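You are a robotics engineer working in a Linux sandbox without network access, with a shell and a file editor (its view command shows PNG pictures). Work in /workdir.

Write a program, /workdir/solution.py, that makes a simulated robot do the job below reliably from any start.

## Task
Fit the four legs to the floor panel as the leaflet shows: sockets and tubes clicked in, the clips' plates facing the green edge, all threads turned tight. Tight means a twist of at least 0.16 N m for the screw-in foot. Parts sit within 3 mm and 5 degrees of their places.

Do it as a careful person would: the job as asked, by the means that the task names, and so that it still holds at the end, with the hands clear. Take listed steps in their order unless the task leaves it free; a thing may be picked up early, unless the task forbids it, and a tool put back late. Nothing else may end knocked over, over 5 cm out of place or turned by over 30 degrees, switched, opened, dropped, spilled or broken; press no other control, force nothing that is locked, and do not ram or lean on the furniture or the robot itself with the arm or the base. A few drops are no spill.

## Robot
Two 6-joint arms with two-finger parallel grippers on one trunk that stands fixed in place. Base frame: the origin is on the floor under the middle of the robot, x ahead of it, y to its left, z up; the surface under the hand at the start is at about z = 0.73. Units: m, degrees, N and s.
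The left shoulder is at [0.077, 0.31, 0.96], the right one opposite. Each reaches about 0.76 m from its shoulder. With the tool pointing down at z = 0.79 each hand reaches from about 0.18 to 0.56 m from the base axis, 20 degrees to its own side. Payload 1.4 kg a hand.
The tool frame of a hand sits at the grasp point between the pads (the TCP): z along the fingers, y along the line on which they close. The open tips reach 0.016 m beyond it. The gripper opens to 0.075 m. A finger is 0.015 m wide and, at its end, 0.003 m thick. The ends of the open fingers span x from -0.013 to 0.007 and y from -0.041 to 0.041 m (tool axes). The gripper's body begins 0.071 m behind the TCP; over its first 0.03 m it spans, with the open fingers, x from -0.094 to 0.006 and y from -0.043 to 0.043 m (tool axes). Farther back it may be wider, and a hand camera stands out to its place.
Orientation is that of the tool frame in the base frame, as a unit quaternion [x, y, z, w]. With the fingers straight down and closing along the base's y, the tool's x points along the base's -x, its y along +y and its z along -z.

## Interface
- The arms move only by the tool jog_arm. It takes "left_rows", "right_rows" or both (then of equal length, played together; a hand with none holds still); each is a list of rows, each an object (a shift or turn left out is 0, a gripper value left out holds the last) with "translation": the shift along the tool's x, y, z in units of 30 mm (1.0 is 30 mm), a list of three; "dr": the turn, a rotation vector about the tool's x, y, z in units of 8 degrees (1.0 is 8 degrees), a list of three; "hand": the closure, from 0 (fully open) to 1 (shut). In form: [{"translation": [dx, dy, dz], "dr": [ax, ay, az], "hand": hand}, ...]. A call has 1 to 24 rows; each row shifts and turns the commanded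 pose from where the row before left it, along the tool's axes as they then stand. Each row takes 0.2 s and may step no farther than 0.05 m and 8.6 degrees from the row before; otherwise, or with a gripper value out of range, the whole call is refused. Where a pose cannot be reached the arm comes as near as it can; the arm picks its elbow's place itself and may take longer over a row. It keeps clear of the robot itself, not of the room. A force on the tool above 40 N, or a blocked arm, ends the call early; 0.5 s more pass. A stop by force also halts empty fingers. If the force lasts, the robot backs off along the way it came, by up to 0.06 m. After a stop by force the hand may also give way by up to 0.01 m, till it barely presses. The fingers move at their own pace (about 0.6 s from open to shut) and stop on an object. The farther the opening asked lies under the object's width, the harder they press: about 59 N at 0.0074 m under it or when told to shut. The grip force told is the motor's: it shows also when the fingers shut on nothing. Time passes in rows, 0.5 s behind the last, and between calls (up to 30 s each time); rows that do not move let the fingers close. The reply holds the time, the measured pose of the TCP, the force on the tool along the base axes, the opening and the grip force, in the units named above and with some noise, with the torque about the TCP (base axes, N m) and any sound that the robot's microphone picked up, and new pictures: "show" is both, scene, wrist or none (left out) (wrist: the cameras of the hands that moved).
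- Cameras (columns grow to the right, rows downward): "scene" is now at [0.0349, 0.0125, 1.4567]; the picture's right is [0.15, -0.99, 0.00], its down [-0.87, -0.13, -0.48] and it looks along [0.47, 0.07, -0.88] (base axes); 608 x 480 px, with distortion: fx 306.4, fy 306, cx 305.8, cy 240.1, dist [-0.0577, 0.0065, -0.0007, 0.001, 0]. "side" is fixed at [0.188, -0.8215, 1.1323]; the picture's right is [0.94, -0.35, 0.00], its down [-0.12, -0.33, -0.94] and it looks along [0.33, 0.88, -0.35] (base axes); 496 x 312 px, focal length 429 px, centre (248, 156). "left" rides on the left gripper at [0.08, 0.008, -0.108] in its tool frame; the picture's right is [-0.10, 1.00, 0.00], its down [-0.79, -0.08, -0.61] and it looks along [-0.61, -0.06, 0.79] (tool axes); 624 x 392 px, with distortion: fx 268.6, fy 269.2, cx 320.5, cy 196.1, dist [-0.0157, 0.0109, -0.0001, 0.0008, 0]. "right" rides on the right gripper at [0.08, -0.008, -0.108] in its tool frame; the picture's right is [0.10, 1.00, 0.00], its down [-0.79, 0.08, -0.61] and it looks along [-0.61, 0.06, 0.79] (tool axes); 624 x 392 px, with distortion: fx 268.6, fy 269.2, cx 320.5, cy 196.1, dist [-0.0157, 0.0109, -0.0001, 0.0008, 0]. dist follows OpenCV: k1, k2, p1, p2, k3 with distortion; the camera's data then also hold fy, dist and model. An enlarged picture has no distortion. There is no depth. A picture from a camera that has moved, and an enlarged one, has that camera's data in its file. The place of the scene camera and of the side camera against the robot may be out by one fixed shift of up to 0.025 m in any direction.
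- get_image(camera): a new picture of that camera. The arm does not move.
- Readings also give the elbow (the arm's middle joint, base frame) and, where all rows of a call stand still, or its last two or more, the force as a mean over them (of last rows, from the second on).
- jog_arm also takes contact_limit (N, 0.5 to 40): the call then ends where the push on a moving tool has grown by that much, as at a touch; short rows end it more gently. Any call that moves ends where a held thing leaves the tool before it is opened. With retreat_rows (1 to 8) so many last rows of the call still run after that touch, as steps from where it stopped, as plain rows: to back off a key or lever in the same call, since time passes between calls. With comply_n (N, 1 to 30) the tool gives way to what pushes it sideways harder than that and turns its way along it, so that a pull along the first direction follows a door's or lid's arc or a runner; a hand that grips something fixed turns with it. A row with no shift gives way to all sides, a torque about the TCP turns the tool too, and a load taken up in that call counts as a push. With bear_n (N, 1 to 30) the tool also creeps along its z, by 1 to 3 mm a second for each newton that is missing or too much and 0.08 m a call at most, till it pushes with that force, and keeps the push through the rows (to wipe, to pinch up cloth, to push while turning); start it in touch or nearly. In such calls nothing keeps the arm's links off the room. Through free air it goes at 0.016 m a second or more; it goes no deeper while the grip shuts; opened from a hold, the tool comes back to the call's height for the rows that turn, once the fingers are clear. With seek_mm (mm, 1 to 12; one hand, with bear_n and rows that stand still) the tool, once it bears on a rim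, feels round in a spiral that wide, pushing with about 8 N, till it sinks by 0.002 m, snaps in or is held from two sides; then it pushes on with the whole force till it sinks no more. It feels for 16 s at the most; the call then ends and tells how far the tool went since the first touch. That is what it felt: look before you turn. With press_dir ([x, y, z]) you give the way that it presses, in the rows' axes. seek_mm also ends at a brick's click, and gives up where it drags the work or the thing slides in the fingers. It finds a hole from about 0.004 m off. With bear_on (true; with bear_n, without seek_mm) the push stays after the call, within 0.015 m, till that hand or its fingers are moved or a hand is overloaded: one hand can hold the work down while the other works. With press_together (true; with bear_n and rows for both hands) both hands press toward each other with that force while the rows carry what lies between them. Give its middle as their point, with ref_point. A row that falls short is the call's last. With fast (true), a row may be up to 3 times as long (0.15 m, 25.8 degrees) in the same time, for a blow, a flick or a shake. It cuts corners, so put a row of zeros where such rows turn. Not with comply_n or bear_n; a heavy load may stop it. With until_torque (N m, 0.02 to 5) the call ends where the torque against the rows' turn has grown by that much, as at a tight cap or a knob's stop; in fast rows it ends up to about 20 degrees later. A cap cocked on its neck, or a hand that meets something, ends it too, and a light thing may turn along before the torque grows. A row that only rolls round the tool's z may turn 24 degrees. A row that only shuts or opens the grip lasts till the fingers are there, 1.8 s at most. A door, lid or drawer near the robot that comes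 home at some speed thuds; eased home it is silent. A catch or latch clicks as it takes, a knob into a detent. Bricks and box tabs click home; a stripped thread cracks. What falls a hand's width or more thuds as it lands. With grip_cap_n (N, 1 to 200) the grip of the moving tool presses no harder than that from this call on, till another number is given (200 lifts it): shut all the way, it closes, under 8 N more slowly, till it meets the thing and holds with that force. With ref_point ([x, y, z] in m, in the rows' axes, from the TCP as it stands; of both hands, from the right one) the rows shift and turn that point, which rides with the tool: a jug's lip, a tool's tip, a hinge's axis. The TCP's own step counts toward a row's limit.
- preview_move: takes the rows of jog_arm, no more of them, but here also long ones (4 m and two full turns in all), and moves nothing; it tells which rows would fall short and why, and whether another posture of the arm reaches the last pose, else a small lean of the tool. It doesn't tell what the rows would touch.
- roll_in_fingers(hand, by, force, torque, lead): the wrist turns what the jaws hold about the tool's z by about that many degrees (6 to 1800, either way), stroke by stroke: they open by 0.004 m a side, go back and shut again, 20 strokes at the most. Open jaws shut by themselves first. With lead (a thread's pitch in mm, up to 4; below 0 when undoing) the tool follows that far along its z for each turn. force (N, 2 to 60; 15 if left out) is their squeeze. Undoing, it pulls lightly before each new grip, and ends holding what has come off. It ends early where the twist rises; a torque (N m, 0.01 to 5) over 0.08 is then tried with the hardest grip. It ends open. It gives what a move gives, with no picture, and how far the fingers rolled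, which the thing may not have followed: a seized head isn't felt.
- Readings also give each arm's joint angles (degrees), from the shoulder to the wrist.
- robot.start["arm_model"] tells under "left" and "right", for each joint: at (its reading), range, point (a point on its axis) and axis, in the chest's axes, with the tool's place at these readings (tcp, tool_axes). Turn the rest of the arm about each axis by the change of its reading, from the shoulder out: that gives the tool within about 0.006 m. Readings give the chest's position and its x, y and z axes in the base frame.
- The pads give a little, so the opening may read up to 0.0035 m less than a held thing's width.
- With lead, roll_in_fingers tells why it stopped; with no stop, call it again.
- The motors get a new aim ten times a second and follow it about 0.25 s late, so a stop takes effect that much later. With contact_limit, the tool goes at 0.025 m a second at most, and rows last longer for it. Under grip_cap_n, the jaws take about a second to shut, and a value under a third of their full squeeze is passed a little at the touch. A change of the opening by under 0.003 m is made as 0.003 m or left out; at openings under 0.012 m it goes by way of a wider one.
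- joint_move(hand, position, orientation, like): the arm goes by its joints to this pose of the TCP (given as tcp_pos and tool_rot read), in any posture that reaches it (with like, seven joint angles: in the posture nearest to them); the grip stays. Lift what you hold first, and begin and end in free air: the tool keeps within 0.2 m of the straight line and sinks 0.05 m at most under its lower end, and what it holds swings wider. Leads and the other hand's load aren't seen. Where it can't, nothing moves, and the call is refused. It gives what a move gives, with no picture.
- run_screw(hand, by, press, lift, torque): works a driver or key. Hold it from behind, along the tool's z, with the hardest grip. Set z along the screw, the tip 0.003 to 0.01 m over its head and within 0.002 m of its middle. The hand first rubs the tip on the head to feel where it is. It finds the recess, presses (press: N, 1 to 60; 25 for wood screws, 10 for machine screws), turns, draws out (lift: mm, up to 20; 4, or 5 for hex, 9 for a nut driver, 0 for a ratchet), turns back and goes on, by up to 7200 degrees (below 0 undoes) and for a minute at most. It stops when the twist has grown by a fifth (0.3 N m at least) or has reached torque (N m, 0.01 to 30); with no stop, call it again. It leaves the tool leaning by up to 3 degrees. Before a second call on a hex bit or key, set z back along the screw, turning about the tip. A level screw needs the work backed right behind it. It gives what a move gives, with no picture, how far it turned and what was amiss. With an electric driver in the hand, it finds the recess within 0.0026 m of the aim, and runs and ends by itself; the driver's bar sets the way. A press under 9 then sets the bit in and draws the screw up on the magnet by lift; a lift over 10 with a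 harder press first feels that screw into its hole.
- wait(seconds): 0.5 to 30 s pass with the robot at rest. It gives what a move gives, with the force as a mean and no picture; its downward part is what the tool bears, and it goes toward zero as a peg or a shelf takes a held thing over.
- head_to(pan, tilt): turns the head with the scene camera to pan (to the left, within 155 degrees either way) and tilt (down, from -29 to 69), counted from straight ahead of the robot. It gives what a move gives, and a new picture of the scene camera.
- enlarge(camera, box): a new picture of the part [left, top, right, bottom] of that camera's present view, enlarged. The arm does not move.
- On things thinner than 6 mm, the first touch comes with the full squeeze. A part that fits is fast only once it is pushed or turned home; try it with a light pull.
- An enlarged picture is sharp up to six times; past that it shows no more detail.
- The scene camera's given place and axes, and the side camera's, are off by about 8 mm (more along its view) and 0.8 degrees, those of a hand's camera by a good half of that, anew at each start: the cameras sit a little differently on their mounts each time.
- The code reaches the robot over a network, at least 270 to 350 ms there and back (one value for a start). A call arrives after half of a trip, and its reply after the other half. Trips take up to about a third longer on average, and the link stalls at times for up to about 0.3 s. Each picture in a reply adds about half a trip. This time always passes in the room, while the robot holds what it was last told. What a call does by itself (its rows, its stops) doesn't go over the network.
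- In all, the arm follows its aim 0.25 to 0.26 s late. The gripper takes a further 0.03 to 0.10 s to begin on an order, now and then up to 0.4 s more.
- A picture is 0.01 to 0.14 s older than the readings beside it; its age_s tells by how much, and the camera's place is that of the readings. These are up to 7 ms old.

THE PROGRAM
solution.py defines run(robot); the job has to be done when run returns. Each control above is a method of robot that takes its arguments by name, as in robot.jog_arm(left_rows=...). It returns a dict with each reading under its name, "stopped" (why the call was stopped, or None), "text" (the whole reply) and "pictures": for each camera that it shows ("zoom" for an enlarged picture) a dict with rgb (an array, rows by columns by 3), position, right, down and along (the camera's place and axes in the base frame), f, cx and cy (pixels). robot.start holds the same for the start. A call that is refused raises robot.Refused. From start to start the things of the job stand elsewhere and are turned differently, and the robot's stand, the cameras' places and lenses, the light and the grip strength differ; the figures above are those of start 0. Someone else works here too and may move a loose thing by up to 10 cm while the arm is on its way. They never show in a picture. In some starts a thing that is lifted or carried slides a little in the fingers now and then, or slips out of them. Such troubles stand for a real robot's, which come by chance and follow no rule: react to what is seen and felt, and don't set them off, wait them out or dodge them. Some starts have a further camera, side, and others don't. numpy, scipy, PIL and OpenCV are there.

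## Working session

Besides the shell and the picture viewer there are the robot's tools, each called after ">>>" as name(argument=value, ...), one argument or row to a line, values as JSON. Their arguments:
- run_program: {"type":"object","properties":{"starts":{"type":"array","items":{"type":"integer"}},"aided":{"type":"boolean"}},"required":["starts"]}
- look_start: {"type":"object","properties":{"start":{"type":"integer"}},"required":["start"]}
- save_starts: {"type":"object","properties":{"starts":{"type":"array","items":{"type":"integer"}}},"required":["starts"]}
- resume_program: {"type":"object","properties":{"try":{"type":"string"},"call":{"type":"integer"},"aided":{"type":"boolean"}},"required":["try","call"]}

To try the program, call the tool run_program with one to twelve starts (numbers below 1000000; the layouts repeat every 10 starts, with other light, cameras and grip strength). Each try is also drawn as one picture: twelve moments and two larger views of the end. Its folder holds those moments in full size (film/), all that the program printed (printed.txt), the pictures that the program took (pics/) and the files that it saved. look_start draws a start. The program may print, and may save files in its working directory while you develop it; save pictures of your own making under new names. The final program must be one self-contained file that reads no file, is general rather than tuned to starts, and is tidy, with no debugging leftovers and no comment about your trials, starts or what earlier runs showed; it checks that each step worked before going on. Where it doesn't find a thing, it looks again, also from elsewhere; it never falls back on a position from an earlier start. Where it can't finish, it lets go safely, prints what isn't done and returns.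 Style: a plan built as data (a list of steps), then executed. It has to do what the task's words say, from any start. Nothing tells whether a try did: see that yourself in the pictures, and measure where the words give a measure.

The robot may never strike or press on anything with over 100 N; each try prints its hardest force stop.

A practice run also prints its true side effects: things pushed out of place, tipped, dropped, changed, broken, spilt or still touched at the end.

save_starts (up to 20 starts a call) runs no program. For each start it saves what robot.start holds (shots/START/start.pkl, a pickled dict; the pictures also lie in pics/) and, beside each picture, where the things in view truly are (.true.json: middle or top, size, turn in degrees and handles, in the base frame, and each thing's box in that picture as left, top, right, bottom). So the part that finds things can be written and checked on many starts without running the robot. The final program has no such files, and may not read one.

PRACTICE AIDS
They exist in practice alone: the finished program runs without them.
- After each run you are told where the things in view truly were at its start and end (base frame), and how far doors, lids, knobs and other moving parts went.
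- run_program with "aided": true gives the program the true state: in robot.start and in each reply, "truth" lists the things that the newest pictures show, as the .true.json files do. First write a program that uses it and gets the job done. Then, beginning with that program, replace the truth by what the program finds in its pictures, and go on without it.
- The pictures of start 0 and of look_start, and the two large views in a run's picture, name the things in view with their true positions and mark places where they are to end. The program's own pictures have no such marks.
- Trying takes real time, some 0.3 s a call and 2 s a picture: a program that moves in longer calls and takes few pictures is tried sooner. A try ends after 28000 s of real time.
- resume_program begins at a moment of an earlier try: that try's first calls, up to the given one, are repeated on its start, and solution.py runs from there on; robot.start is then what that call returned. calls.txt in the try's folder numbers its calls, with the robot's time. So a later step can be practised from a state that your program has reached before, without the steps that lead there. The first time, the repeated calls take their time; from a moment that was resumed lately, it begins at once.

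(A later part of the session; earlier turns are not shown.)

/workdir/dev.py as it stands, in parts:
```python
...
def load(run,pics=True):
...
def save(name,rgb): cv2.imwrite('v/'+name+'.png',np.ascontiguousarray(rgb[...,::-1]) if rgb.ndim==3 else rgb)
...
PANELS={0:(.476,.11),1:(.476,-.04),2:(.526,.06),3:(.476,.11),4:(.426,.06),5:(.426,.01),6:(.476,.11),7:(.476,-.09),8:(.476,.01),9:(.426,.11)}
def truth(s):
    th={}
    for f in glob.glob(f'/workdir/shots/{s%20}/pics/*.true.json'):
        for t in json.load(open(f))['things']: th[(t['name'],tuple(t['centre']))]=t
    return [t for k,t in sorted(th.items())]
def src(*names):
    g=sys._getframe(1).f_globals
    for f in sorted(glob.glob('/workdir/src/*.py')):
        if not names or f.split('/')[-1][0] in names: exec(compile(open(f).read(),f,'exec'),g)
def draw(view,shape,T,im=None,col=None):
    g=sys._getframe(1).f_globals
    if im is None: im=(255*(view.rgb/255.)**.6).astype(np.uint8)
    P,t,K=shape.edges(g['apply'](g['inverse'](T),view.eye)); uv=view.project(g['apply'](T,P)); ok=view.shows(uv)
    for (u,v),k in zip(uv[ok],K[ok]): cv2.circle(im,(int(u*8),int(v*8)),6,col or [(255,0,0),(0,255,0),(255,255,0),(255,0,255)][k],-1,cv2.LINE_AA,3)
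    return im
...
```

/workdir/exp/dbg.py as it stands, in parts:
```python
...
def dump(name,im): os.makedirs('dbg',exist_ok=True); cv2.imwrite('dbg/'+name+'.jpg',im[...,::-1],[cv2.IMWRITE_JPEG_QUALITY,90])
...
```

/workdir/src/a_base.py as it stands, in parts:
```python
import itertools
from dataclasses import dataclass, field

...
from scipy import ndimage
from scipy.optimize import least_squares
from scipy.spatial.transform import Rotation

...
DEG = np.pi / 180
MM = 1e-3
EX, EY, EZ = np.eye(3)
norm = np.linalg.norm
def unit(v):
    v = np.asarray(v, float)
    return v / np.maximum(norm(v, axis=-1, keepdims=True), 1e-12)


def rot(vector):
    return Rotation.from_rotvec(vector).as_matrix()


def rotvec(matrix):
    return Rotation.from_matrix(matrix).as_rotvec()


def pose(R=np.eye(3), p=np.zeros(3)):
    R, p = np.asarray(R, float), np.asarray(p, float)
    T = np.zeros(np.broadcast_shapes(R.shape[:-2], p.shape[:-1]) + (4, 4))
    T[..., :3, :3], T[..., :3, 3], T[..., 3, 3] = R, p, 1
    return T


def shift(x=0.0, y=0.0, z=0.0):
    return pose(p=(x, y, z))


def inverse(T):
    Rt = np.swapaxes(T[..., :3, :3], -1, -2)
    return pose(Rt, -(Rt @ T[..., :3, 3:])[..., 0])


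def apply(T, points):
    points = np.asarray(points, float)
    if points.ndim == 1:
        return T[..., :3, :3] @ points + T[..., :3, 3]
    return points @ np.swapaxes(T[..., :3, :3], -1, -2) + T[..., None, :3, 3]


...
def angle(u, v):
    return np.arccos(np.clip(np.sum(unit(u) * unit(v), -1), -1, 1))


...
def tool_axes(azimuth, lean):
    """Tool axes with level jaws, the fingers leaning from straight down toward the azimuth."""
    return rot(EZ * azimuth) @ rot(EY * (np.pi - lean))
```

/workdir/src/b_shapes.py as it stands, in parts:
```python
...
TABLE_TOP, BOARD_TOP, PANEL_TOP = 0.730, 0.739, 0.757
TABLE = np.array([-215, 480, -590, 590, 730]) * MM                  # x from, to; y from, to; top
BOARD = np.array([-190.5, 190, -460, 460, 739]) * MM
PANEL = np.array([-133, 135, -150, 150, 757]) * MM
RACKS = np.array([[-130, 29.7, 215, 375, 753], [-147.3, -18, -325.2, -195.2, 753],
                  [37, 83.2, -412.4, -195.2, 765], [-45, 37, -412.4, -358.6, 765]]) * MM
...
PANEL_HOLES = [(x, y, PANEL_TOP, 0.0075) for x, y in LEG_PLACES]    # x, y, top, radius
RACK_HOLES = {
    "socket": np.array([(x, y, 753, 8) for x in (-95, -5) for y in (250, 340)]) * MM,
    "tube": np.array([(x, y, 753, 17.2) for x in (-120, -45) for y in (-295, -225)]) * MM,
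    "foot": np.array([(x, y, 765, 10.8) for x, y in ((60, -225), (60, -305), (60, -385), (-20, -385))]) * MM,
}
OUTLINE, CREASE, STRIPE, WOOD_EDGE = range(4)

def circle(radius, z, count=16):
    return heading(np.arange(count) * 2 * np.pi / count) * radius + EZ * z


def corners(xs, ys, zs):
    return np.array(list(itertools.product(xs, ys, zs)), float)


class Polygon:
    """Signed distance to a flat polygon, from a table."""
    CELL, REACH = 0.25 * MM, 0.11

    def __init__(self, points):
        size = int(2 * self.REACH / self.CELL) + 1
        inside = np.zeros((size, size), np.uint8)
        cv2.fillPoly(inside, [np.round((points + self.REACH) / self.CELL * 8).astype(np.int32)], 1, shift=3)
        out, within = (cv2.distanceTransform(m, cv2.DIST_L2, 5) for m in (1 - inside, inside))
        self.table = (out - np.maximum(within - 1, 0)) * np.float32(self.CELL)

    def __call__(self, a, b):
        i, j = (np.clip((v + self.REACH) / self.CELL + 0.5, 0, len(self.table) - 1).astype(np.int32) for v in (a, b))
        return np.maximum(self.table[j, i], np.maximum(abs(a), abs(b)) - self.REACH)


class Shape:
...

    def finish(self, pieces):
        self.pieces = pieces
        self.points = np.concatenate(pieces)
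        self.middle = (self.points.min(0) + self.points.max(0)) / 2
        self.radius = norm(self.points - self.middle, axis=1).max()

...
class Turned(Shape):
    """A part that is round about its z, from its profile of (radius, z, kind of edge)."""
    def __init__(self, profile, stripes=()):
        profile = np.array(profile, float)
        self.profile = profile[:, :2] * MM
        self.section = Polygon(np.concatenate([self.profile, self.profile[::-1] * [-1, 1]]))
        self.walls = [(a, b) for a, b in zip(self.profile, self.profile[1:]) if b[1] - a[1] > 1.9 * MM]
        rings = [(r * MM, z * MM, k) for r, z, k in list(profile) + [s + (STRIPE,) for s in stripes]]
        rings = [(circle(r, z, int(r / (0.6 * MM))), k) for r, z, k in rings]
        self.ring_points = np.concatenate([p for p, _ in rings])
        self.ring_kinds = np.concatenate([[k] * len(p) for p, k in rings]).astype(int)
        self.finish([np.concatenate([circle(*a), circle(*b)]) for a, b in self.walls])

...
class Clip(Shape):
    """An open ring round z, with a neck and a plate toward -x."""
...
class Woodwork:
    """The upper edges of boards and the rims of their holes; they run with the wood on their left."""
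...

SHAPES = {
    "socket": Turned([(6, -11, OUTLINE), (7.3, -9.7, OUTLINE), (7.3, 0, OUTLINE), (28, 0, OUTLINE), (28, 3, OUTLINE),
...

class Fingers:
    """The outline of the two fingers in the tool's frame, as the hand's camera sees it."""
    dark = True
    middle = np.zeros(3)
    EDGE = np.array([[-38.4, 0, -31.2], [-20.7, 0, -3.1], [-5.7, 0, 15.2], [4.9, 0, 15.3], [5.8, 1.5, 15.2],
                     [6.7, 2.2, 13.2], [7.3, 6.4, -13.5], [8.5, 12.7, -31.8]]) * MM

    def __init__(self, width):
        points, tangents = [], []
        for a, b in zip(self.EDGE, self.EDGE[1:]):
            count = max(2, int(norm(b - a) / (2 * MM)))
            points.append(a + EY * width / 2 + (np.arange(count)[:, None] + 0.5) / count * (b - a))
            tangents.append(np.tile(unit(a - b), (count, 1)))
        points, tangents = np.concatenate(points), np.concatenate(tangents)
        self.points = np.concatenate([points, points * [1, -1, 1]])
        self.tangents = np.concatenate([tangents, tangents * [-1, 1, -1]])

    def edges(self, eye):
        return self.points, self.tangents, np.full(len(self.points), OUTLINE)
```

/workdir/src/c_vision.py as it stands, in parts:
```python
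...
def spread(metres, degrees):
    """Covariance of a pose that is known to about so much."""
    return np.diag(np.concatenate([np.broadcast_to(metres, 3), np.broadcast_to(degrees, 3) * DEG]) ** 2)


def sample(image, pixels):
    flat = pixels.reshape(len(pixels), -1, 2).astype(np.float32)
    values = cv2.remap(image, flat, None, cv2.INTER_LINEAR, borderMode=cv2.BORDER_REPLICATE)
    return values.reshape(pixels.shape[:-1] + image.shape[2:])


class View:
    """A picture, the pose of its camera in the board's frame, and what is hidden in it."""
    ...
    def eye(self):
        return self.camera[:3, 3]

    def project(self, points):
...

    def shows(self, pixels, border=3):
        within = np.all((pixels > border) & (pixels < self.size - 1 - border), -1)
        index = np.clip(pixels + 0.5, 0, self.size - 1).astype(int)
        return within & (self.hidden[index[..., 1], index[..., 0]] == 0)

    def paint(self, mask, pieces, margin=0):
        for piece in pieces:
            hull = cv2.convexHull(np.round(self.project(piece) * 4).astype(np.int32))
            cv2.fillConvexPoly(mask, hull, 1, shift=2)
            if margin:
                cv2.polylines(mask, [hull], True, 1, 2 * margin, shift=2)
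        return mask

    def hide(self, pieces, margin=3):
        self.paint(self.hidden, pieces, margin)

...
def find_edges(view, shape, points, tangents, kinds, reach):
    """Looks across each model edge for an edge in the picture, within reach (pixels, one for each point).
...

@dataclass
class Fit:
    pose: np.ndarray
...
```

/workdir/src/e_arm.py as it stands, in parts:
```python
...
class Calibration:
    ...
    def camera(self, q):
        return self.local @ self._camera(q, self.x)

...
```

```bash
cd /workdir && cp -r src data/src_old
python - <<'E'
s=open('src/b_shapes.py').read()
a=s.index('SHAPES = {'); b=s.index('class Fingers:')
s=s[:a]+'''SOCKET_PROFILE = [(6, -11, OUTLINE), (7.3, -9.7, OUTLINE), (7.3, 0, OUTLINE), (26, 0, OUTLINE), (27.9, 1.1, OUTLINE),
                  (28, 3.4, CREASE), (21.5, 4, CREASE), (20.5, 7, OUTLINE), (20.5, 26, CREASE), (17.7, 26, CREASE)]
SHAPES = {
    "socket": Turned(SOCKET_PROFILE + [(16.5, 4, OUTLINE)]),
    "tube": Turned([(14, 0, OUTLINE), (16, 2, OUTLINE), (16, 93, OUTLINE), (14.5, 95, OUTLINE), (11, 95, CREASE),
                    (11, 65, OUTLINE)], stripes=[(16, 60), (16, 70), (16, 80)]),
    "foot": Turned([(8, -22, OUTLINE), (9.7, -20, OUTLINE), (9.7, 0, OUTLINE), (22, 0, OUTLINE), (23.5, 1.5, OUTLINE),
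                    (23.5, 14.5, OUTLINE), (22, 16, CREASE), (19.2, 16, OUTLINE), (19.2, 17, CREASE)]),
    "clip": Clip(),
}
LEG = Turned(SOCKET_PROFILE[3:] + [(16, 26, OUTLINE), (16, 97, OUTLINE), (14.5, 99, OUTLINE), (11, 99, CREASE),
                                   (11, 69, OUTLINE)], stripes=[(16, 64), (16, 74), (16, 84)])
FIXTURE_EDGES = Woodwork(RACKS, RACK_HOLES, BOARD)
PANEL_EDGES = Woodwork([PANEL], PANEL_HOLES)


def ground(points, panel=np.eye(4), slack=0.0, holes=False):
    """Height of the woodwork under points. With slack, its raised pieces count as that much smaller."""
    height = np.full(points.shape[:-1], TABLE_TOP)
    for p, blocks, bores in ((points, (BOARD, *RACKS), RACK_HOLES), (apply(inverse(panel), points), [PANEL], PANEL_HOLES)):
        x, y = p[..., 0], p[..., 1]
        for x0, x1, y0, y1, top in blocks:
            height[(x > x0 + slack) & (x < x1 - slack) & (y > y0 + slack) & (y < y1 - slack)] = top
        for hole_x, hole_y, _, radius in bores if holes else ():
            height[np.hypot(x - hole_x, y - hole_y) < radius + slack] = BOARD_TOP
    return height


'''+s[b:]
s=s.replace('''RACK_HOLES = {
    "socket": np.array([(x, y, 753, 8) for x in (-95, -5) for y in (250, 340)]) * MM,
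    "tube": np.array([(x, y, 753, 17.2) for x in (-120, -45) for y in (-295, -225)]) * MM,
    "foot": np.array([(x, y, 765, 10.8) for x, y in ((60, -225), (60, -305), (60, -385), (-20, -385))]) * MM,
}''','''RACK_HOLES = np.array([(x, y, 753, 8) for x in (-95, -5) for y in (250, 340)]
                      + [(x, y, 753, 17.2) for x in (-120, -45) for y in (-295, -225)]
                      + [(x, y, 765, 10.8) for x, y in ((60, -225), (60, -305), (60, -385), (-20, -385))]) * MM
GREEN_EDGE = corners((-133, -114), (-150, 150), (739, 757)) * MM''')
a=s.index('def circle('); b=s.index('class Polygon')
helpers=s[a:b]; s=s[:a]+s[b:]
s=helpers+s
s=s.replace('''    def finish(self, pieces):
        self.pieces = pieces
        self.points = np.concatenate(pieces)
''','''    def finish(self, pieces, more_points=()):
        self.pieces = pieces
        self.points = np.concatenate([*pieces, *more_points])
''').replace('''        self.finish([np.concatenate([circle(*a), circle(*b)]) for a, b in self.walls])''','''        self.finish([np.concatenate([circle(*a), circle(*b)]) for a, b in self.walls],
                    [circle(a[0], z) for a, b in self.walls for z in np.arange(a[1] + 0.012, b[1] - 0.004, 0.012)])''')
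open('src/b_shapes.py','w').write(s)

s=open('src/c_vision.py').read()
a=s.index('@dataclass\nclass Fit'); 
s=s[:a]+'''class Edges:
    """A shape's edges at pose T, measured against a view. The reach is in metres at the edge, or in pixels."""

    def __init__(self, view, shape, T, reach, in_pixels=False):
        points, tangents, kinds = shape.edges(apply(inverse(T), view.eye))
        points, tangents = apply(T, points), tangents @ T[:3, :3].T
        shown = view.shows(view.project(points))
        points, tangents, self.kinds = points[shown], tangents[shown], kinds[shown]
        self.points, self.slope, self.error, self.hit = points, points, np.zeros(0), np.zeros(0, bool)
        if len(points):
            pixel = np.maximum((points - view.eye) @ view.camera[:3, 2], 0.02) / view.focal[0]
            window = np.full(len(points), float(reach)) if in_pixels else np.maximum(reach / pixel, 2.0)
            pixels, normals, found, contrast = find_edges(view, shape, points, tangents, self.kinds, window)
            slope = np.stack([np.sum((view.project(points + 1e-5 * e) - pixels) * normals, 1) for e in np.eye(3)], 1) / 1e-5
            noise = np.maximum(window / 5, 0.35) * np.where(self.kinds == CREASE, 1.6, 1.0)
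            good = contrast > 0.07
            self.points, self.slope, self.error = points[good], (slope / noise[:, None])[good], (found / noise)[good]
            self.hit = good & (abs(found) < np.maximum(1.0, 0 if in_pixels else 0.7 * MM / pixel))

    def rows(self, pivot):
        """How each error changes with a shift of the pivot and a turn about it."""
        return np.concatenate([self.slope, np.cross(self.points - pivot, self.slope)], 1)

    def share(self, *kinds):
        """The share of the edge points of these kinds that lie on an edge in the picture."""
        chosen = np.isin(self.kinds, kinds)
        return self.hit[chosen].sum() / (chosen.sum() + 2)

    @property
    def support(self):
        return self.share(OUTLINE, CREASE, STRIPE, WOOD_EDGE)


@dataclass
class Fit:
    pose: np.ndarray
    covariance: np.ndarray                          # of a shift of the pivot and a turn about it
    edges: Edges


def turned_about(T, pivot, step):
    R = rot(step[3:])
    return pose(R, pivot + step[:3] - R @ pivot) @ T


def mismatch(A, B, pivot):
    """The shift of the pivot and the turn about it that carry pose A to pose B."""
    D = B @ inverse(A)
    return np.concatenate([(D[..., :3, :3] @ pivot[..., None])[..., 0] + D[..., :3, 3] - pivot, rotvec(D[..., :3, :3])], -1)


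def robust_step(rows, error, covariance, drift):
    """The step that best removes the errors, heeding few of the large ones, and its covariance."""
    prior, step = np.linalg.inv(covariance), np.zeros(len(drift))
    for softness in (3.0, 2.0, 1.5, 1.0, 1.0):
        weight = 0.25 / (1 + ((error - rows @ step) / softness) ** 2)
        information = (rows.T * weight) @ rows + prior
        step = np.linalg.solve(information, (rows.T * weight) @ error - prior @ drift)
    return step, np.linalg.inv(information)


def fit(shape, view, T, covariance, reaches, pivot=None, in_pixels=False, expected=None):
    """Moves a shape from pose T till its edges lie on those in the view, narrowing the search through the reaches.

    The covariance tells how far the shape may be from the expected pose (T, if none is given).
    """
    expected = T if expected is None else expected
    anchor = shape.middle if pivot is None else apply(inverse(expected), pivot)
    for reach in reaches:
        edges, centre = Edges(view, shape, T, reach, in_pixels), apply(T, anchor)
        step, doubt = robust_step(edges.rows(centre), edges.error, covariance, mismatch(expected, T, apply(expected, anchor)))
        T = turned_about(T, centre, step)
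    return Fit(T, doubt, edges)


def locate_camera(view, panel, pivot, covariance, play, reaches, landmarks=()):
    """Corrects the view's camera from the woodwork's edges, and the pose of the panel, which lies loose.

    Play is how far the panel may have slid. Landmarks are (view, shape, pose on the panel) of things fitted to it.
    Returns the panel's pose, the camera's covariance, and the edges of the board and of the panel.
    """
    prior = np.diag(np.concatenate([np.zeros(6), [play ** 2, play ** 2, (play / 0.2) ** 2]]))
    prior[:6, :6] = covariance
    drift = np.zeros(9)
    for reach in reaches:
        groups = [Edges(view, FIXTURE_EDGES, np.eye(4), reach, True), Edges(view, PANEL_EDGES, panel, reach, True)]
        for own_view, shape, T in landmarks:
            own_view.camera = view.camera
            groups.append(Edges(own_view, shape, panel @ T, reach, True))
        rows = [np.column_stack([g.rows(pivot), g.rows(panel[:3, 3])[:, [0, 1, 5]] * (g is not groups[0])]) for g in groups]
        step, doubt = robust_step(np.concatenate(rows), np.concatenate([g.error for g in groups]), prior, drift)
        drift += step
        view.camera = inverse(turned_about(np.eye(4), pivot, step[:6])) @ view.camera
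        panel = turned_about(panel, panel[:3, 3], np.array([*step[6:8], 0, 0, 0, step[8]]))
    return panel, doubt[:6, :6], groups[0], groups[1]


def search_board(view):
    """The board's pose in the frame of the view's camera pose, from the pattern of blue and wood."""
    cell = 5 * MM
    xs, ys = np.arange(0.05, 1.0, cell), np.arange(-0.9, 0.9, cell)
    grid = np.stack(np.broadcast_arrays(xs[:, None], ys, BOARD_TOP), -1)
    flat = sample(view.warmth(), view.project(grid))
    local = np.stack(np.broadcast_arrays(np.arange(-0.2, 0.22, cell)[:, None], np.arange(-0.49, 0.49, cell), 0.0), -1)
    best = (-1.0, None)
    for yaw in np.arange(-24, 25, 2) * DEG:
        pattern = (ground(local @ rot(EZ * yaw)) != BOARD_TOP).astype(np.float32)
        _, score, _, (column, row) = cv2.minMaxLoc(cv2.matchTemplate(flat, pattern, cv2.TM_CCOEFF_NORMED))
        if score > best[0]:
            best = (score, pose(rot(EZ * yaw), np.array([xs[row], ys[column], 0]) - local[0, 0]))
    return best[1] if best[0] > 0.4 else None


def shown_ground(view, panel, border):
    """Points on and round the board that the view shows, and which of them are on the blue."""
    points = corners(np.arange(-0.185, 0.21, 0.011), np.arange(-0.48, 0.49, 0.011), [0])
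    points[:, 2] = ground(points, panel)
    points = points[view.shows(view.project(points), border)]
    return points, points[:, 2] == BOARD_TOP


def search_camera(view, panel, pivot, metres, degrees):
    """Turns and shifts the view's camera about the pivot till the pattern of blue and wood is met."""
    points, blue = shown_ground(view, panel, 25)
    if min(blue.sum(), (~blue).sum()) < 20:
        return
    wanted = unit(blue.mean() - blue)
    random = np.random.default_rng(0)
    best, width = np.zeros(6), np.array([metres] * 3 + [degrees * DEG] * 3)
    for blur in (10, 7, 5, 3, 2):
        warmth = view.warmth(blur)
        steps = best + np.concatenate([np.zeros((1, 6)), random.normal(size=(150, 6))]) * width
        moved = (points - pivot) @ np.swapaxes(rot(steps[:, 3:]), 1, 2) + (pivot + steps[:, None, :3])
        seen = sample(warmth, view.project(moved))
        score = unit(seen - seen.mean(1, keepdims=True)) @ wanted
        best, width = steps[np.argsort(-score)[:5]].mean(0), width * 0.6
    view.camera = inverse(turned_about(np.eye(4), pivot, best)) @ view.camera


def search_panel(view):
    """The panel's rough pose: where its edges have wood within and none without."""
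    tries = corners(np.arange(-0.11, 0.111, 0.006), np.arange(-0.11, 0.111, 0.006), np.arange(-30, 31, 3) * DEG)
    rim = corners((-0.115, 0.135), np.linspace(-0.13, 0.13, 9), [PANEL_TOP])
    sides = corners(np.linspace(-0.1, 0.12, 8), (-0.15, 0.15), [PANEL_TOP])
    outward = np.concatenate([np.sign(rim) * EX, np.sign(sides) * EY]) * 0.009
    poses, warmth = pose(rot(tries[:, 2:] * EZ), tries * [1, 1, 0]), view.warmth(4)
    within, without = (sample(warmth, view.project(apply(poses, np.concatenate([rim, sides]) + way * outward))) for way in (-1, 1))
    return poses[(within - without).sum(1).argmax()]


# --------------------------------------------------------------------------------------
# Finding the loose parts
# --------------------------------------------------------------------------------------

def tilted(*tilts):
    """Axes of a round part for each (tilt from upright in degrees, number of directions)."""
    return [tool_axes(k * 2 * np.pi / count, np.pi - tilt * DEG) for tilt, count in tilts for k in range(count)]


LIES = {
    "socket": tilted((0, 1), (13, 8), (26, 14), (45, 14), (109, 18), (180, 1)),
    "tube": tilted((0, 1), (20, 8), (90, 36), (180, 1)),
    "foot": tilted((0, 1), (18, 8), (35, 12), (50, 14), (63, 16), (90, 16), (160, 8), (180, 1)),
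    "clip": [rot(EZ * k * 2 * np.pi / count) @ rot(tip * DEG) for tip, count in
             ((EX * 0, 24), (EY * -90, 16), (EX * 90, 16), (EY * 90, 12)) for k in range(count)],
}


def stitched(overview, pictures, focal=1400.0):
    """One view made of enlarged pictures, each as bright as its part of the overview."""
    tiles = [View(picture, overview.camera) for picture in pictures]
    spans = np.array([(-tile.centre / tile.focal, (tile.size - tile.centre) / tile.focal) for tile in tiles])
    centre, size = -spans.min((0, 1)) * focal, np.ceil(np.ptp(spans, axis=(0, 1)) * focal).astype(int).tolist()
    view = View({"rgb": np.zeros((size[1], size[0], 3)), "f": focal, "cx": centre[0], "cy": centre[1]}, overview.camera)
    view.hidden[:] = 1
    for tile in tiles:
        rays = tile.ray(corners(*(np.linspace(0.1, 0.9, 20) * n for n in tile.size), [0])[:, :2]) + tile.eye
        gain = np.median((sample(overview.rgb, overview.project(rays)[None]) + 5) / (sample(tile.rgb, tile.project(rays)[None]) + 5))
        scale = focal / tile.focal
        onto = np.column_stack([np.diag(scale), centre - scale * tile.centre])
        cv2.warpAffine(tile.rgb * np.float32(gain), onto, size, view.rgb, cv2.INTER_LINEAR, cv2.BORDER_TRANSPARENT)
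        cv2.warpAffine(tile.hidden, onto, size, view.hidden, cv2.INTER_NEAREST, cv2.BORDER_TRANSPARENT)
    return view


def rested(shape, T, eye, panel):
    """Pose T, slid along the line of sight till the part rests on the woodwork."""
    middle = apply(T, shape.middle)
    slides = (np.arange(TABLE_TOP + 0.005, PANEL_TOP + 0.075, 0.7 * MM) - middle[2])[:, None] * (eye - middle) / (eye - middle)[2]
    points = apply(T, shape.points) + slides[:, None]
    clear = (points[..., 2] - ground(points, panel, 2 * MM, holes=True)).min(1) > -0.4 * MM
    return shift(*slides[clear.argmax()]) @ T


class Finder:
    """Finds parts in a view by their colour, which is neither the board's blue nor wood, and by their outline."""
    CELL = 1.6 * MM

    def __init__(self, view, panel):
        self.view, self.panel = view, panel
        self.small = small = view.shrunk(min(1.0, norm(view.eye - view.on_level(view.size / 2, BOARD_TOP)) / view.focal[0] / self.CELL))
        points, blue = shown_ground(small, panel, 2)
        warmth, light = small.warmth(0.6), small.rgb.mean(2)
        cold, warm, bright = (np.median(sample(image, small.project(points[chosen])[None])) if chosen.any() else np.nan
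                              for image, chosen in ((warmth, blue), (warmth, ~blue), (light, blue)))
        self.light = light / bright
        tone = (warmth - cold) / (warm - cold)
        coloured = np.clip(np.minimum((tone - 0.11) / 0.06, (0.72 - tone) / 0.1), -1, 1)
        dark = np.clip((0.38 - self.light) / 0.1, -1, 1)
        self.zone = self._mask([corners((TABLE[0] + 0.003, 0.232), (TABLE[2] + 0.004, TABLE[3] - 0.004), [TABLE_TOP])])
        plain = self.zone & ~self._mask([apply(panel, GREEN_EDGE)], 1)
        self.likeness = np.where(plain, np.maximum(coloured, np.where(tone < 1.0, dark, -1)), np.maximum(dark, 0))
        self.likeness = np.nan_to_num(self.likeness * (small.hidden == 0)).astype(np.float32)
        self.tried = np.zeros_like(self.zone)

    def _mask(self, pieces, margin=0):
        return self.small.paint(np.zeros_like(self.small.hidden), pieces, margin) > 0

    def score(self, shape, found):
        """How well a fit explains the picture: about 1 for a part in full view."""
        inside = self._mask([apply(found.pose, piece) for piece in shape.pieces])
        filled = self.likeness[inside].sum() / (abs(self.likeness[inside]).sum() + 0.15 * inside.sum() + 1)
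        shade = np.percentile(self.light[inside], 75) if inside.any() else 0
        wrong_shade = np.clip((shade - 1.0) / 0.3 if shape.dark else (1.0 - shade) / 0.3, 0, 1)
        return 0.5 * found.edges.share(OUTLINE) + 0.25 * found.edges.share(CREASE, STRIPE) + 0.3 * filled - 0.3 * wrong_shade

    def claim(self, shape, T):
        """Takes a part that is accounted for out of the search."""
        pieces = [apply(T, piece) for piece in shape.pieces]
        self.likeness[self._mask(pieces)] = 0
        self.tried |= self._mask(pieces, 1)
        self.view.hide(pieces, 1)

    def _guesses(self, kind, seed):
        """The poses whose silhouettes best cover the patch round the seed."""
        shape, small = SHAPES[kind], self.small
        place = small.on_level(seed, BOARD_TOP + 0.02)
        half = int(shape.radius * 1.25 * small.focal[0] / ((place - small.eye) @ small.camera[:3, 2])) + 3
        window = cv2.getRectSubPix(self.likeness, (4 * half + 1,) * 2, tuple(map(float, seed)))
        stamp_view = small.cropped(seed - half, 2 * half + 1)
        guesses = []
        for axes in LIES[kind]:
            T = pose(axes, place - axes @ shape.middle)
            stamp = stamp_view.paint(np.zeros_like(stamp_view.hidden), [apply(T, piece) for piece in shape.pieces])
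            ring = cv2.dilate(stamp, np.ones((5, 5), np.uint8)) - stamp
            match = cv2.matchTemplate(window, np.float32(stamp / stamp.sum() - 0.6 * ring / ring.sum()), cv2.TM_CCORR)
            _, best, _, at = cv2.minMaxLoc(match, stamp[::-1, ::-1].copy())
            guesses.append((best, pose(axes, small.on_level(seed + at - half, place[2]) - axes @ shape.middle)))
        return sorted(guesses, key=lambda guess: -guess[0])

    def refined(self, shape, T):
        T = fit(shape, self.view, rested(shape, T, self.view.eye, self.panel), spread([0.004, 0.004, 0.001], 7),
                np.array([4, 2.5, 1.5]) * MM).pose
        return fit(shape, self.view, rested(shape, T, self.view.eye, self.panel), spread([0.002, 0.002, 0.0005], 4),
                   np.array([1.2, 1.0]) * MM)

    def search(self):
        """Returns (score, kind, pose) of each part that shows and has not been claimed."""
        parts = []
        for _ in range(45):
            depth = cv2.distanceTransform(np.uint8((self.likeness > 0.3) & self.zone & ~self.tried), cv2.DIST_L2, 3)
            _, thickness, _, seed = cv2.minMaxLoc(depth)
            if thickness < 2.5:
                break
            seed, fits = np.array(seed), []
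            guesses = {kind: self._guesses(kind, seed) for kind in SHAPES}
            enough = max(0.55, max(each[0][0] for each in guesses.values()) - 0.35)
            for kind, each in guesses.items():
                for match, T in each[:5]:
                    if match > enough:
                        found = self.refined(SHAPES[kind], T)
                        fits.append((self.score(SHAPES[kind], found) + 0.2 * (match - 1.3), kind, found.pose))
            best = max(fits, key=lambda each: each[0], default=(0,))
            if best[0] > 0.55:
                parts.append(best)
                self.claim(SHAPES[best[1]], best[2])
            self.tried |= cv2.circle(np.zeros_like(self.small.hidden), seed.tolist(), int(thickness) + 4, 1, -1) > 0
        return parts


'''
s=s.replace('''    def shows(self, pixels''','''    def ray(self, pixels):
        """The lines of sight through pixels, with the distortion left out."""
        flat = (pixels - self.centre) / self.focal
        return np.concatenate([flat, np.ones_like(flat[..., :1])], -1) @ self.camera[:3, :3].T

    def on_level(self, pixel, z):
        ray = self.ray(pixel)
        return self.eye + ray * (z - self.eye[2]) / min(ray[2], -0.05)

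    def copy(self, **changes):
        other = copy.copy(self)
        vars(other).update({"hidden": self.hidden.copy(), **changes})
        other.size = np.array(other.hidden.shape[::-1])
        return other

    def shrunk(self, scale):
        rgb, hidden = (cv2.resize(image, None, fx=scale, fy=scale, interpolation=cv2.INTER_AREA) for image in (self.rgb, self.hidden))
        return self.copy(rgb=rgb, hidden=hidden, focal=self.focal * scale, centre=(self.centre + 0.5) * scale - 0.5)

    def cropped(self, corner, size):
        """An empty square of this view, to paint on."""
        return self.copy(hidden=np.zeros((size, size), np.uint8), centre=self.centre - corner)

    def shows(self, pixels''')
open('src/c_vision.py','w').write(s)
s=open('src/a_base.py').read()
s=s.replace("import itertools\nfrom dataclasses import dataclass, field","import copy\nimport itertools\nfrom dataclasses import dataclass").replace("from scipy.optimize import least_squares\n","")
open('src/a_base.py','w').write(s)
E
cat > det.py <<'E'
from dev import *
src('a','b','c')
import time
KINDS={'leg socket':'socket','leg tube':'tube','plinth clip':'clip','screw-in foot':'foot'}
ims=[]; res={}
for s in map(int,sys.argv[1]):
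    S,Z,cam=pickle.load(open(f'data/tiles{s}.pkl','rb')); t0=time.time(); v=stitched(View(S,cam),Z)
    panel,cov,e1,e2=locate_camera(v,np.eye(4),EZ*.75,spread(.005,.5),.002,(6,3,2))
    F=Finder(v,panel); like=F.likeness.copy(); parts=F.search(); res[s]=[(k,T) for _,k,T in parts]
    O=np.array([PANELS[s][0]-.001,PANELS[s][1],0]); tr=[t for t in truth(s) if t['name'] in KINDS]; out=[]
    for sc,k,T in parts:
        m=apply(T,SHAPES[k].middle); t=min(tr,key=lambda t:norm(t['centre']-O-m)); d=(m-t['centre']+O)*1e3; dt=angle(T[:3,2],EZ)/DEG-t['tilt']
        bad=KINDS[t['name']]!=k or norm(d)>3.5 or (abs(dt)>6 and not(k=='clip' and abs(dt)>174))
        out.append(('\n   BAD %s/%s %s t%d%+d %.2f\n  '%(k,t['name'],d.round(),t['tilt'],dt,sc)) if bad else '%s%.2f'%(k[0],sc))
    print(s,len(parts),'%.1fs'%(time.time()-t0),'sup %.2f %.2f'%(e1.support,e2.support),(panel[:2,3]*1e3).round(1),' '.join(out))
    v.hidden[:]=0; im=None
    for sc,k,T in parts: im=draw(v,SHAPES[k],T,im)
    ims+=[im,cv2.resize(((like+1)*127).astype(np.uint8),im.shape[1::-1])]
save('a',grid(ims[:6],2,1000))
if len(res)==10: pickle.dump(res,open('data/layouts.pkl','wb'))
E
export OMP_NUM_THREADS=1 OPENBLAS_NUM_THREADS=1; python det.py 0123456789
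```

```text
0 14 13.7s sup 0.73 0.99 [-0.1  0. ] 
   BAD tube/leg tube [-15.   0.   2.] t90-2 0.62
   s0.82 f0.80 
   BAD socket/leg socket [-4. -3.  1.] t0+23 0.66
   s0.87 f0.82 s0.82 f0.77 f0.82 t0.83 t0.74 t0.72 c0.71 c0.62
1 14 9.5s sup 0.71 0.99 [-0.1 -0.1] s0.93 s0.91 
   BAD socket/leg socket [-7. -8.  5.] t0+38 0.61
   f0.84 f0.80 s0.83 t0.62 
   BAD foot/screw-in foot [-2. -3. 18.] t0+161 0.68
   f0.86 t0.73 t0.75 t0.75 c0.67 c0.66
2 14 8.4s sup 0.75 0.99 [0.  0.1] s0.91 s0.85 f0.84 f0.87 s0.82 t0.84 t0.72 t0.66 s0.84 t0.59 
   BAD foot/screw-in foot [ 2. -2. -2.] t2-1 0.71
   c0.73 c0.73 f0.79
3 14 9.8s sup 0.67 0.99 [-0.2  0. ] s0.80 f0.80 s0.96 
   BAD foot/screw-in foot [ 7. -5. -1.] t0+41 0.63
   
   BAD socket/leg socket [-8. -3.  4.] t26+11 0.64
   
   BAD foot/screw-in foot [0. 0. 0.] t0+6 0.73
   t0.84 s0.93 f0.76 t0.88 t0.81 t0.66 c0.65 c0.69
4 14 15.7s sup 0.66 0.99 [-0. -0.] s0.87 
   BAD foot/screw-in foot [ 7. -5. -1.] t0+44 0.72
   
   BAD foot/screw-in foot [ 1. -6.  1.] t0+36 0.74
   s0.80 s0.81 s0.81 f0.86 t0.66 f0.73 t0.70 t0.72 t0.67 c0.63 c0.70
5 14 12.9s sup 0.82 0.99 [ 0.1 -0.1] s0.92 s0.83 
   BAD foot/screw-in foot [-0. -1.  0.] t0+7 0.79
   
   BAD foot/screw-in foot [-2.  2.  1.] t56-16 0.57
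   f0.85 t0.71 s0.83 
   BAD socket/leg socket [-3. -0.  1.] t0+13 0.64
   f0.80 t0.71 t0.80 t0.74 
   BAD clip/plinth clip [-1. -4.  2.] t0+4 0.66
   c0.69
6 14 13.6s sup 0.73 0.99 [-0.  -0.1] s0.82 
   BAD socket/leg socket [-1. -1.  1.] t0+23 0.74
   
   BAD foot/screw-in foot [ 1. -2.  0.] t0+10 0.77
   s0.95 
   BAD foot/screw-in foot [-3. -4.  0.] t55-10 0.68
   t0.83 f0.77 
   BAD foot/leg socket [-18.  -6.   2.] t0+25 0.61
   t0.80 t0.78 t0.58 f0.64 c0.64 c0.76
7 14 11.5s sup 0.72 0.99 [-0.  -0.1] s0.83 f0.83 s0.92 f0.82 s0.83 
   BAD foot/screw-in foot [-7.  2.  5.] t0+92 0.60
   
   BAD tube/leg tube [-2.  3.  2.] t90+2 0.60
   s0.85 t0.78 t0.78 f0.78 t0.82 c0.70 c0.70
8 13 14.7s sup 0.70 0.99 [ 0.2 -0. ] s0.95 
   BAD foot/screw-in foot [ 4. -6.  6.] t0+161 0.64
   t0.71 t0.76 
   BAD foot/screw-in foot [-1.  1.  4.] t180-91 0.72
   t0.70 f0.85 s0.75 
   BAD socket/leg socket [-4. -2.  1.] t0+16 0.61
   f0.85 t0.77 c0.68 c0.66
9 14 10.6s sup 0.73 0.99 [ 0. -0.] s0.87 f0.91 s0.84 
   BAD foot/screw-in foot [ 0. -1.  0.] t0+7 0.75
   
   BAD foot/screw-in foot [ 0. -1.  0.] t0+8 0.68
   
   BAD socket/leg socket [-8. -3.  6.] t0+43 0.65
   s0.75 t0.82 f0.83 t0.62 t0.82 t0.72 c0.67 c0.68
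```

```bash
cd /workdir && export OMP_NUM_THREADS=1 OPENBLAS_NUM_THREADS=1; cat >> det.py <<'E'
if len(sys.argv)>2:
    a=ims[0]; l=np.dstack([ims[1]]*3); w=a.shape[1]
    save('a',grid([np.hstack([x[100:760,int(w*.04):int(w*.34)],x[100:760,int(w*.54):int(w*.9)]]) for x in (a,l)],1))
E
python det.py 8 x >/dev/null
```

```text
(no output)
```

View /workdir/v/a.png

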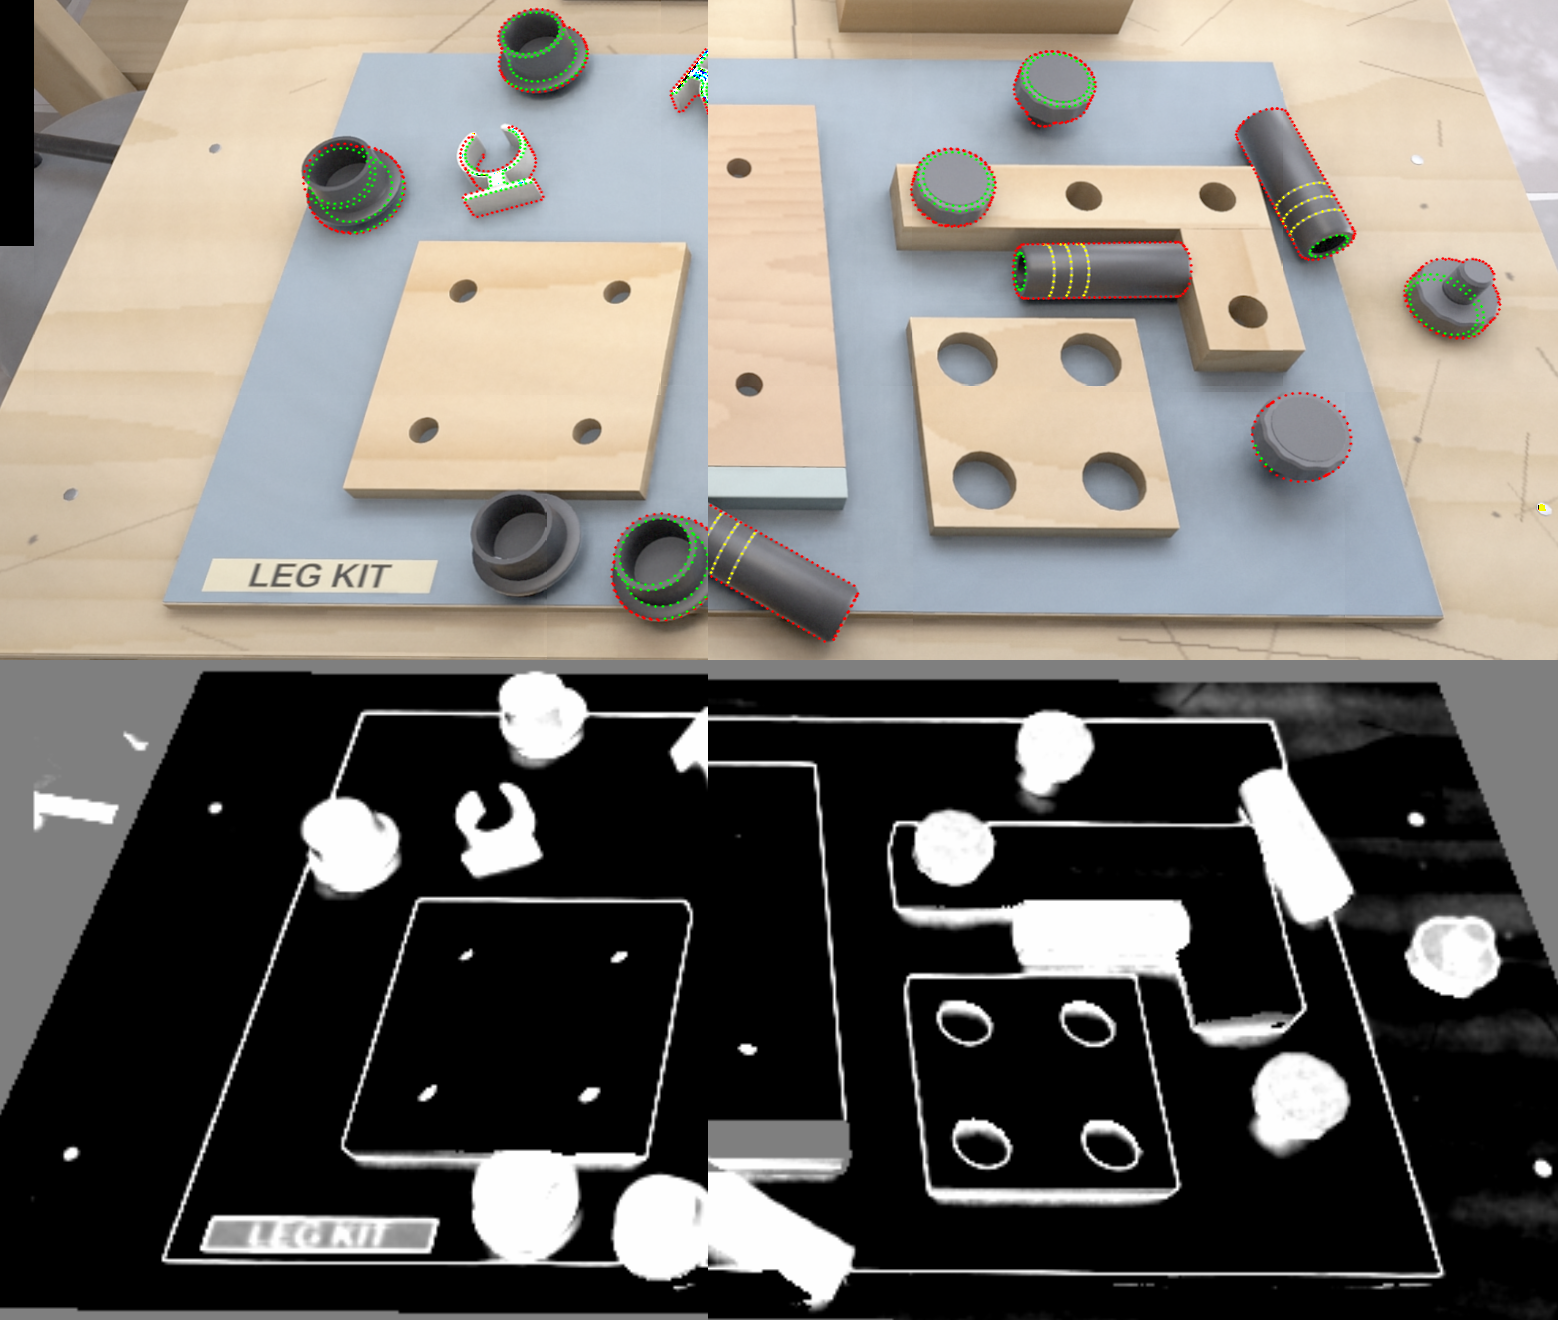

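```bash
cd /workdir && export OMP_NUM_THREADS=1 OPENBLAS_NUM_THREADS=1; python - <<'E'
s=open('src/c_vision.py').read()
a=s.index('def tilted('); b=s.index('def stitched')
s=s[:a]+'''def tilted(*tilts):
    """Axes of a round part for each (tilt from upright in degrees, number of directions)."""
    return [tool_axes(k * 2 * np.pi / count, np.pi - tilt * DEG) for tilt, count in tilts for k in range(count)]


def spun(tip, count):
    return [rot(EZ * k * 2 * np.pi / count) @ rot(tip * DEG) for k in range(count)]


RESTING = {                                         # the ways in which a part lies on a flat top
    "socket": tilted((0, 1), (26, 16), (109, 18), (180, 1)),
    "tube": tilted((0, 1), (90, 40), (180, 1)),
    "foot": tilted((0, 1), (63, 18), (180, 1)),
    "clip": spun(EX * 0, 30) + spun(EY * -90, 16) + spun(EX * 90, 16),
}
LEANING = {                                         # and further ones against something
    "socket": tilted((13, 8), (45, 14), (80, 14)),
    "tube": tilted((20, 8), (45, 12)),
    "foot": tilted((18, 8), (35, 12), (50, 14), (90, 14), (160, 8)),
    "clip": spun(EY * 90, 12),
}


'''+s[b:]
a=s.index('    def score(self'); b=s.index('    def claim(')
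s=s[:a]+'''    def score(self, shape, found):
        """How well a fit explains the picture: about 1 for a part in full view."""
        inside = self._mask([apply(found.pose, piece) for piece in shape.pieces])
        filled = self.likeness[inside].sum() / (abs(self.likeness[inside]).sum() + 0.15 * inside.sum() + 1)
        shade = np.percentile(self.light[inside], 75) if inside.any() else 0
        wrong_shade = np.clip((shade - 1.0) / 0.3 if shape.dark else (1.0 - shade) / 0.3, 0, 1)
        return 0.45 * found.edges.share(OUTLINE) + 0.3 * found.edges.share(CREASE, STRIPE) + 0.3 * filled - 0.3 * wrong_shade

'''+s[b:]
a=s.index('    def _guesses(')
s=s[:a]+'''    def _cover(self, kind, seed):
        """For each way of lying, the pose whose silhouette best covers the patch round the seed, and how well."""
        shape, small = SHAPES[kind], self.small
        place = small.on_level(seed, BOARD_TOP + 0.02)
        half = int(shape.radius * 1.25 * small.focal[0] / ((place - small.eye) @ small.camera[:3, 2])) + 3
        window = cv2.getRectSubPix(self.likeness, (4 * half + 1,) * 2, tuple(map(float, seed)))
        stamp_view = small.cropped(seed - half, 2 * half + 1)
        for number, axes in enumerate(RESTING[kind] + LEANING[kind]):
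            T = pose(axes, place - axes @ shape.middle)
            stamp = stamp_view.paint(np.zeros_like(stamp_view.hidden), [apply(T, piece) for piece in shape.pieces])
            ring = cv2.dilate(stamp, np.ones((5, 5), np.uint8)) - stamp
            match = cv2.matchTemplate(window, np.float32(stamp / stamp.sum() - 0.6 * ring / ring.sum()), cv2.TM_CCORR)
            _, best, _, at = cv2.minMaxLoc(match, stamp[::-1, ::-1].copy())
            T = pose(axes, small.on_level(seed + at - half, place[2]) - axes @ shape.middle)
            yield Guess(kind, T, number < len(RESTING[kind]), best)

    def _align(self, guess):
        """Slides a guess to where the picture's edges run most like its own."""
        shape, view = SHAPES[guess.kind], self.view
        points, tangents, _ = shape.edges(apply(inverse(guess.pose), view.eye))
        pixels, ahead = (view.project(apply(guess.pose, p)) for p in (points, points + 1e-4 * tangents))
        direction = 2 * np.arctan2(*(ahead - pixels).T[::-1])
        offsets = corners(range(-8, 9), range(-8, 9), [0])[:, :2] * max(1, view.focal[0] / self.small.focal[0] / 2.7)
        grain = sample(self.grain, pixels + offsets[:, None])
        response = (grain[..., 0] @ np.cos(direction) + grain[..., 1] @ np.sin(direction)) / (len(points) + 10)
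        middle = apply(guess.pose, shape.middle)
        guess.pose = shift(*view.on_level(view.project(middle) + offsets[response.argmax()], middle[2]) - middle) @ guess.pose
        guess.score = guess.cover + 1.5 * response.max()
        return guess

    def refine(self, guess, reaches=(2, 1.5)):
        shape, T = SHAPES[guess.kind], guess.pose
        tilt = 1.0 if guess.resting else 6.0
        for lateral, stage in ((0.003, reaches), (0.002, (1.2, 1.0))):
            found = fit(shape, self.view, rested(shape, T, self.view.eye, self.panel),
                        spread([lateral, lateral, 0.0007], [tilt, tilt, 10]), np.array(stage) * MM)
            T = found.pose
        return Guess(guess.kind, T, guess.resting, guess.cover,
                     self.score(shape, found) + 0.15 * (guess.cover - 1.3) + 0.04 * guess.resting)

    def _explain(self, seed):
        """The part that best explains the patch round the seed."""
        guesses = sorted((g for kind in SHAPES for g in self._cover(kind, seed)), key=lambda g: -g.cover)
        guesses = [g for i, g in enumerate(guesses) if g.cover > max(0.55, guesses[0].cover - 0.4) and (i < 30 or g.resting)]
        guesses = sorted(map(self._align, guesses[:70]), key=lambda g: -g.score)
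        guesses = [g for g in guesses[:7] if g.score > guesses[0].score - 0.25]
        best = max(map(self.refine, guesses), key=lambda g: g.score, default=None)
        if best is None:
            return None
        freed = [self.refine(Guess(best.kind, best.pose, False, best.cover), reaches) for reaches in ((2, 1.5), (4, 3, 2))]
        return max(best, *freed, key=lambda g: g.score)

    def search(self):
        """Returns a guess for each part that shows and has not been claimed."""
        parts = []
        for _ in range(40):
            depth = cv2.distanceTransform(np.uint8((self.likeness > 0.3) & self.zone & ~self.tried), cv2.DIST_L2, 3)
            _, thickness, _, seed = cv2.minMaxLoc(depth)
            if thickness < 3.2:
                break
            best = self._explain(np.array(seed))
            if best and best.score > 0.55:
                parts.append(best)
                self.claim(SHAPES[best.kind], best.pose)
            self.tried |= cv2.circle(np.zeros_like(self.small.hidden), seed, int(1.5 * thickness) + 4, 1, -1) > 0
        return parts


'''
s=s.replace('''class Finder:''','''@dataclass
class Guess:
    kind: str
    pose: np.ndarray
    resting: bool
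    cover: float = 1.3
    score: float = 0.0


def grain_of(view):
    """How the picture's edges run at each pixel: a vector at twice their angle, of length 1 for a clear edge."""
    light = np.log(cv2.GaussianBlur(view.rgb.mean(2), (0, 0), 0.9) + 15)
    dx, dy = (cv2.Sobel(light, cv2.CV_32F, *order, scale=1 / 8) for order in ((1, 0), (0, 1)))
    grain = np.dstack([dy * dy - dx * dx, -2 * dx * dy]) / (dx * dx + dy * dy + 0.025 ** 2)[..., None]
    return cv2.GaussianBlur(grain, (0, 0), 0.8)


class Finder:''').replace("        self.view, self.panel = view, panel\n","        self.view, self.panel, self.grain = view, panel, grain_of(view)\n")
s=s.replace("dark = np.clip((0.38 - self.light) / 0.1, -1, 1)","dark = np.clip((0.30 - self.light) / 0.08, -1, 1)")
open('src/c_vision.py','w').write(s)
s=open('det.py').read().replace("parts=F.search();","parts=[(g.score,g.kind,g.pose) for g in F.search()];").replace("(255*(view","(255*(np.minimum(view").replace("norm(d)>3.5","norm(d)>4")
open('det.py','w').write(s)
s=open('dev.py').read().replace("(255*(view.rgb/255.)**.6)","(255*np.minimum(view.rgb/255.,1)**.6)"); open('dev.py','w').write(s)
E
python det.py 0123456789
```

```text
0 13 10.9s sup 0.73 0.99 [-0.1  0. ] s0.88 f0.84 t0.82 s0.86 f0.82 s0.87 f0.89 s0.87 f0.84 t0.85 t0.76 c0.71 c0.79
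1 14 7.8s sup 0.71 0.99 [-0.1 -0.1] s0.94 f0.90 s0.96 s0.97 s0.88 f0.79 f0.91 t0.69 f0.80 t0.83 t0.79 t0.80 c0.75 c0.68
2 14 7.6s sup 0.75 0.99 [0.  0.1] s0.92 f0.89 f0.85 t0.90 t0.72 s0.88 s0.87 t0.69 s0.84 f0.74 t0.65 c0.77 c0.78 f0.82
3 14 8.0s sup 0.67 0.99 [-0.2  0. ] s0.82 f0.86 s0.98 f0.81 f0.81 f0.81 t0.89 t0.87 s0.86 t0.87 s0.93 t0.71 c0.67 c0.73
4 14 9.8s sup 0.66 0.99 [-0. -0.] f0.92 f0.91 s0.85 t0.73 s0.86 s0.93 f0.92 s0.91 f0.69 t0.72 t0.79 t0.76 c0.74 c0.71
5 14 8.3s sup 0.82 0.99 [ 0.1 -0.1] s0.85 f0.96 f0.74 f0.91 s0.96 t0.76 s0.88 f0.87 s0.92 t0.78 t0.85 t0.79 
   BAD clip/plinth clip [-1. -4.  2.] t0+4 0.68
   c0.74
6 14 8.5s sup 0.73 0.99 [-0.  -0.1] s0.90 f0.84 s0.97 s0.98 
   BAD foot/screw-in foot [3. 0. 0.] t55+7 0.73
   t0.83 f0.75 t0.85 t0.80 s0.85 t0.78 f0.63 c0.70 c0.77
7 14 7.1s sup 0.72 0.99 [-0.  -0.1] f0.88 f0.87 s0.96 s0.85 s0.89 f0.82 t0.66 t0.83 s0.89 t0.80 f0.82 t0.85 c0.71 c0.72
8 14 8.5s sup 0.70 0.99 [ 0.2 -0. ] s0.81 s0.97 t0.81 f0.80 t0.78 t0.76 f0.66 f0.88 f0.89 s0.86 t0.81 s0.83 c0.74 c0.71
9 14 8.1s sup 0.73 0.99 [ 0. -0.] s0.93 f0.95 f0.87 f0.77 s0.78 s0.89 t0.88 s0.88 f0.87 t0.82 t0.79 t0.82 c0.73 c0.72
```

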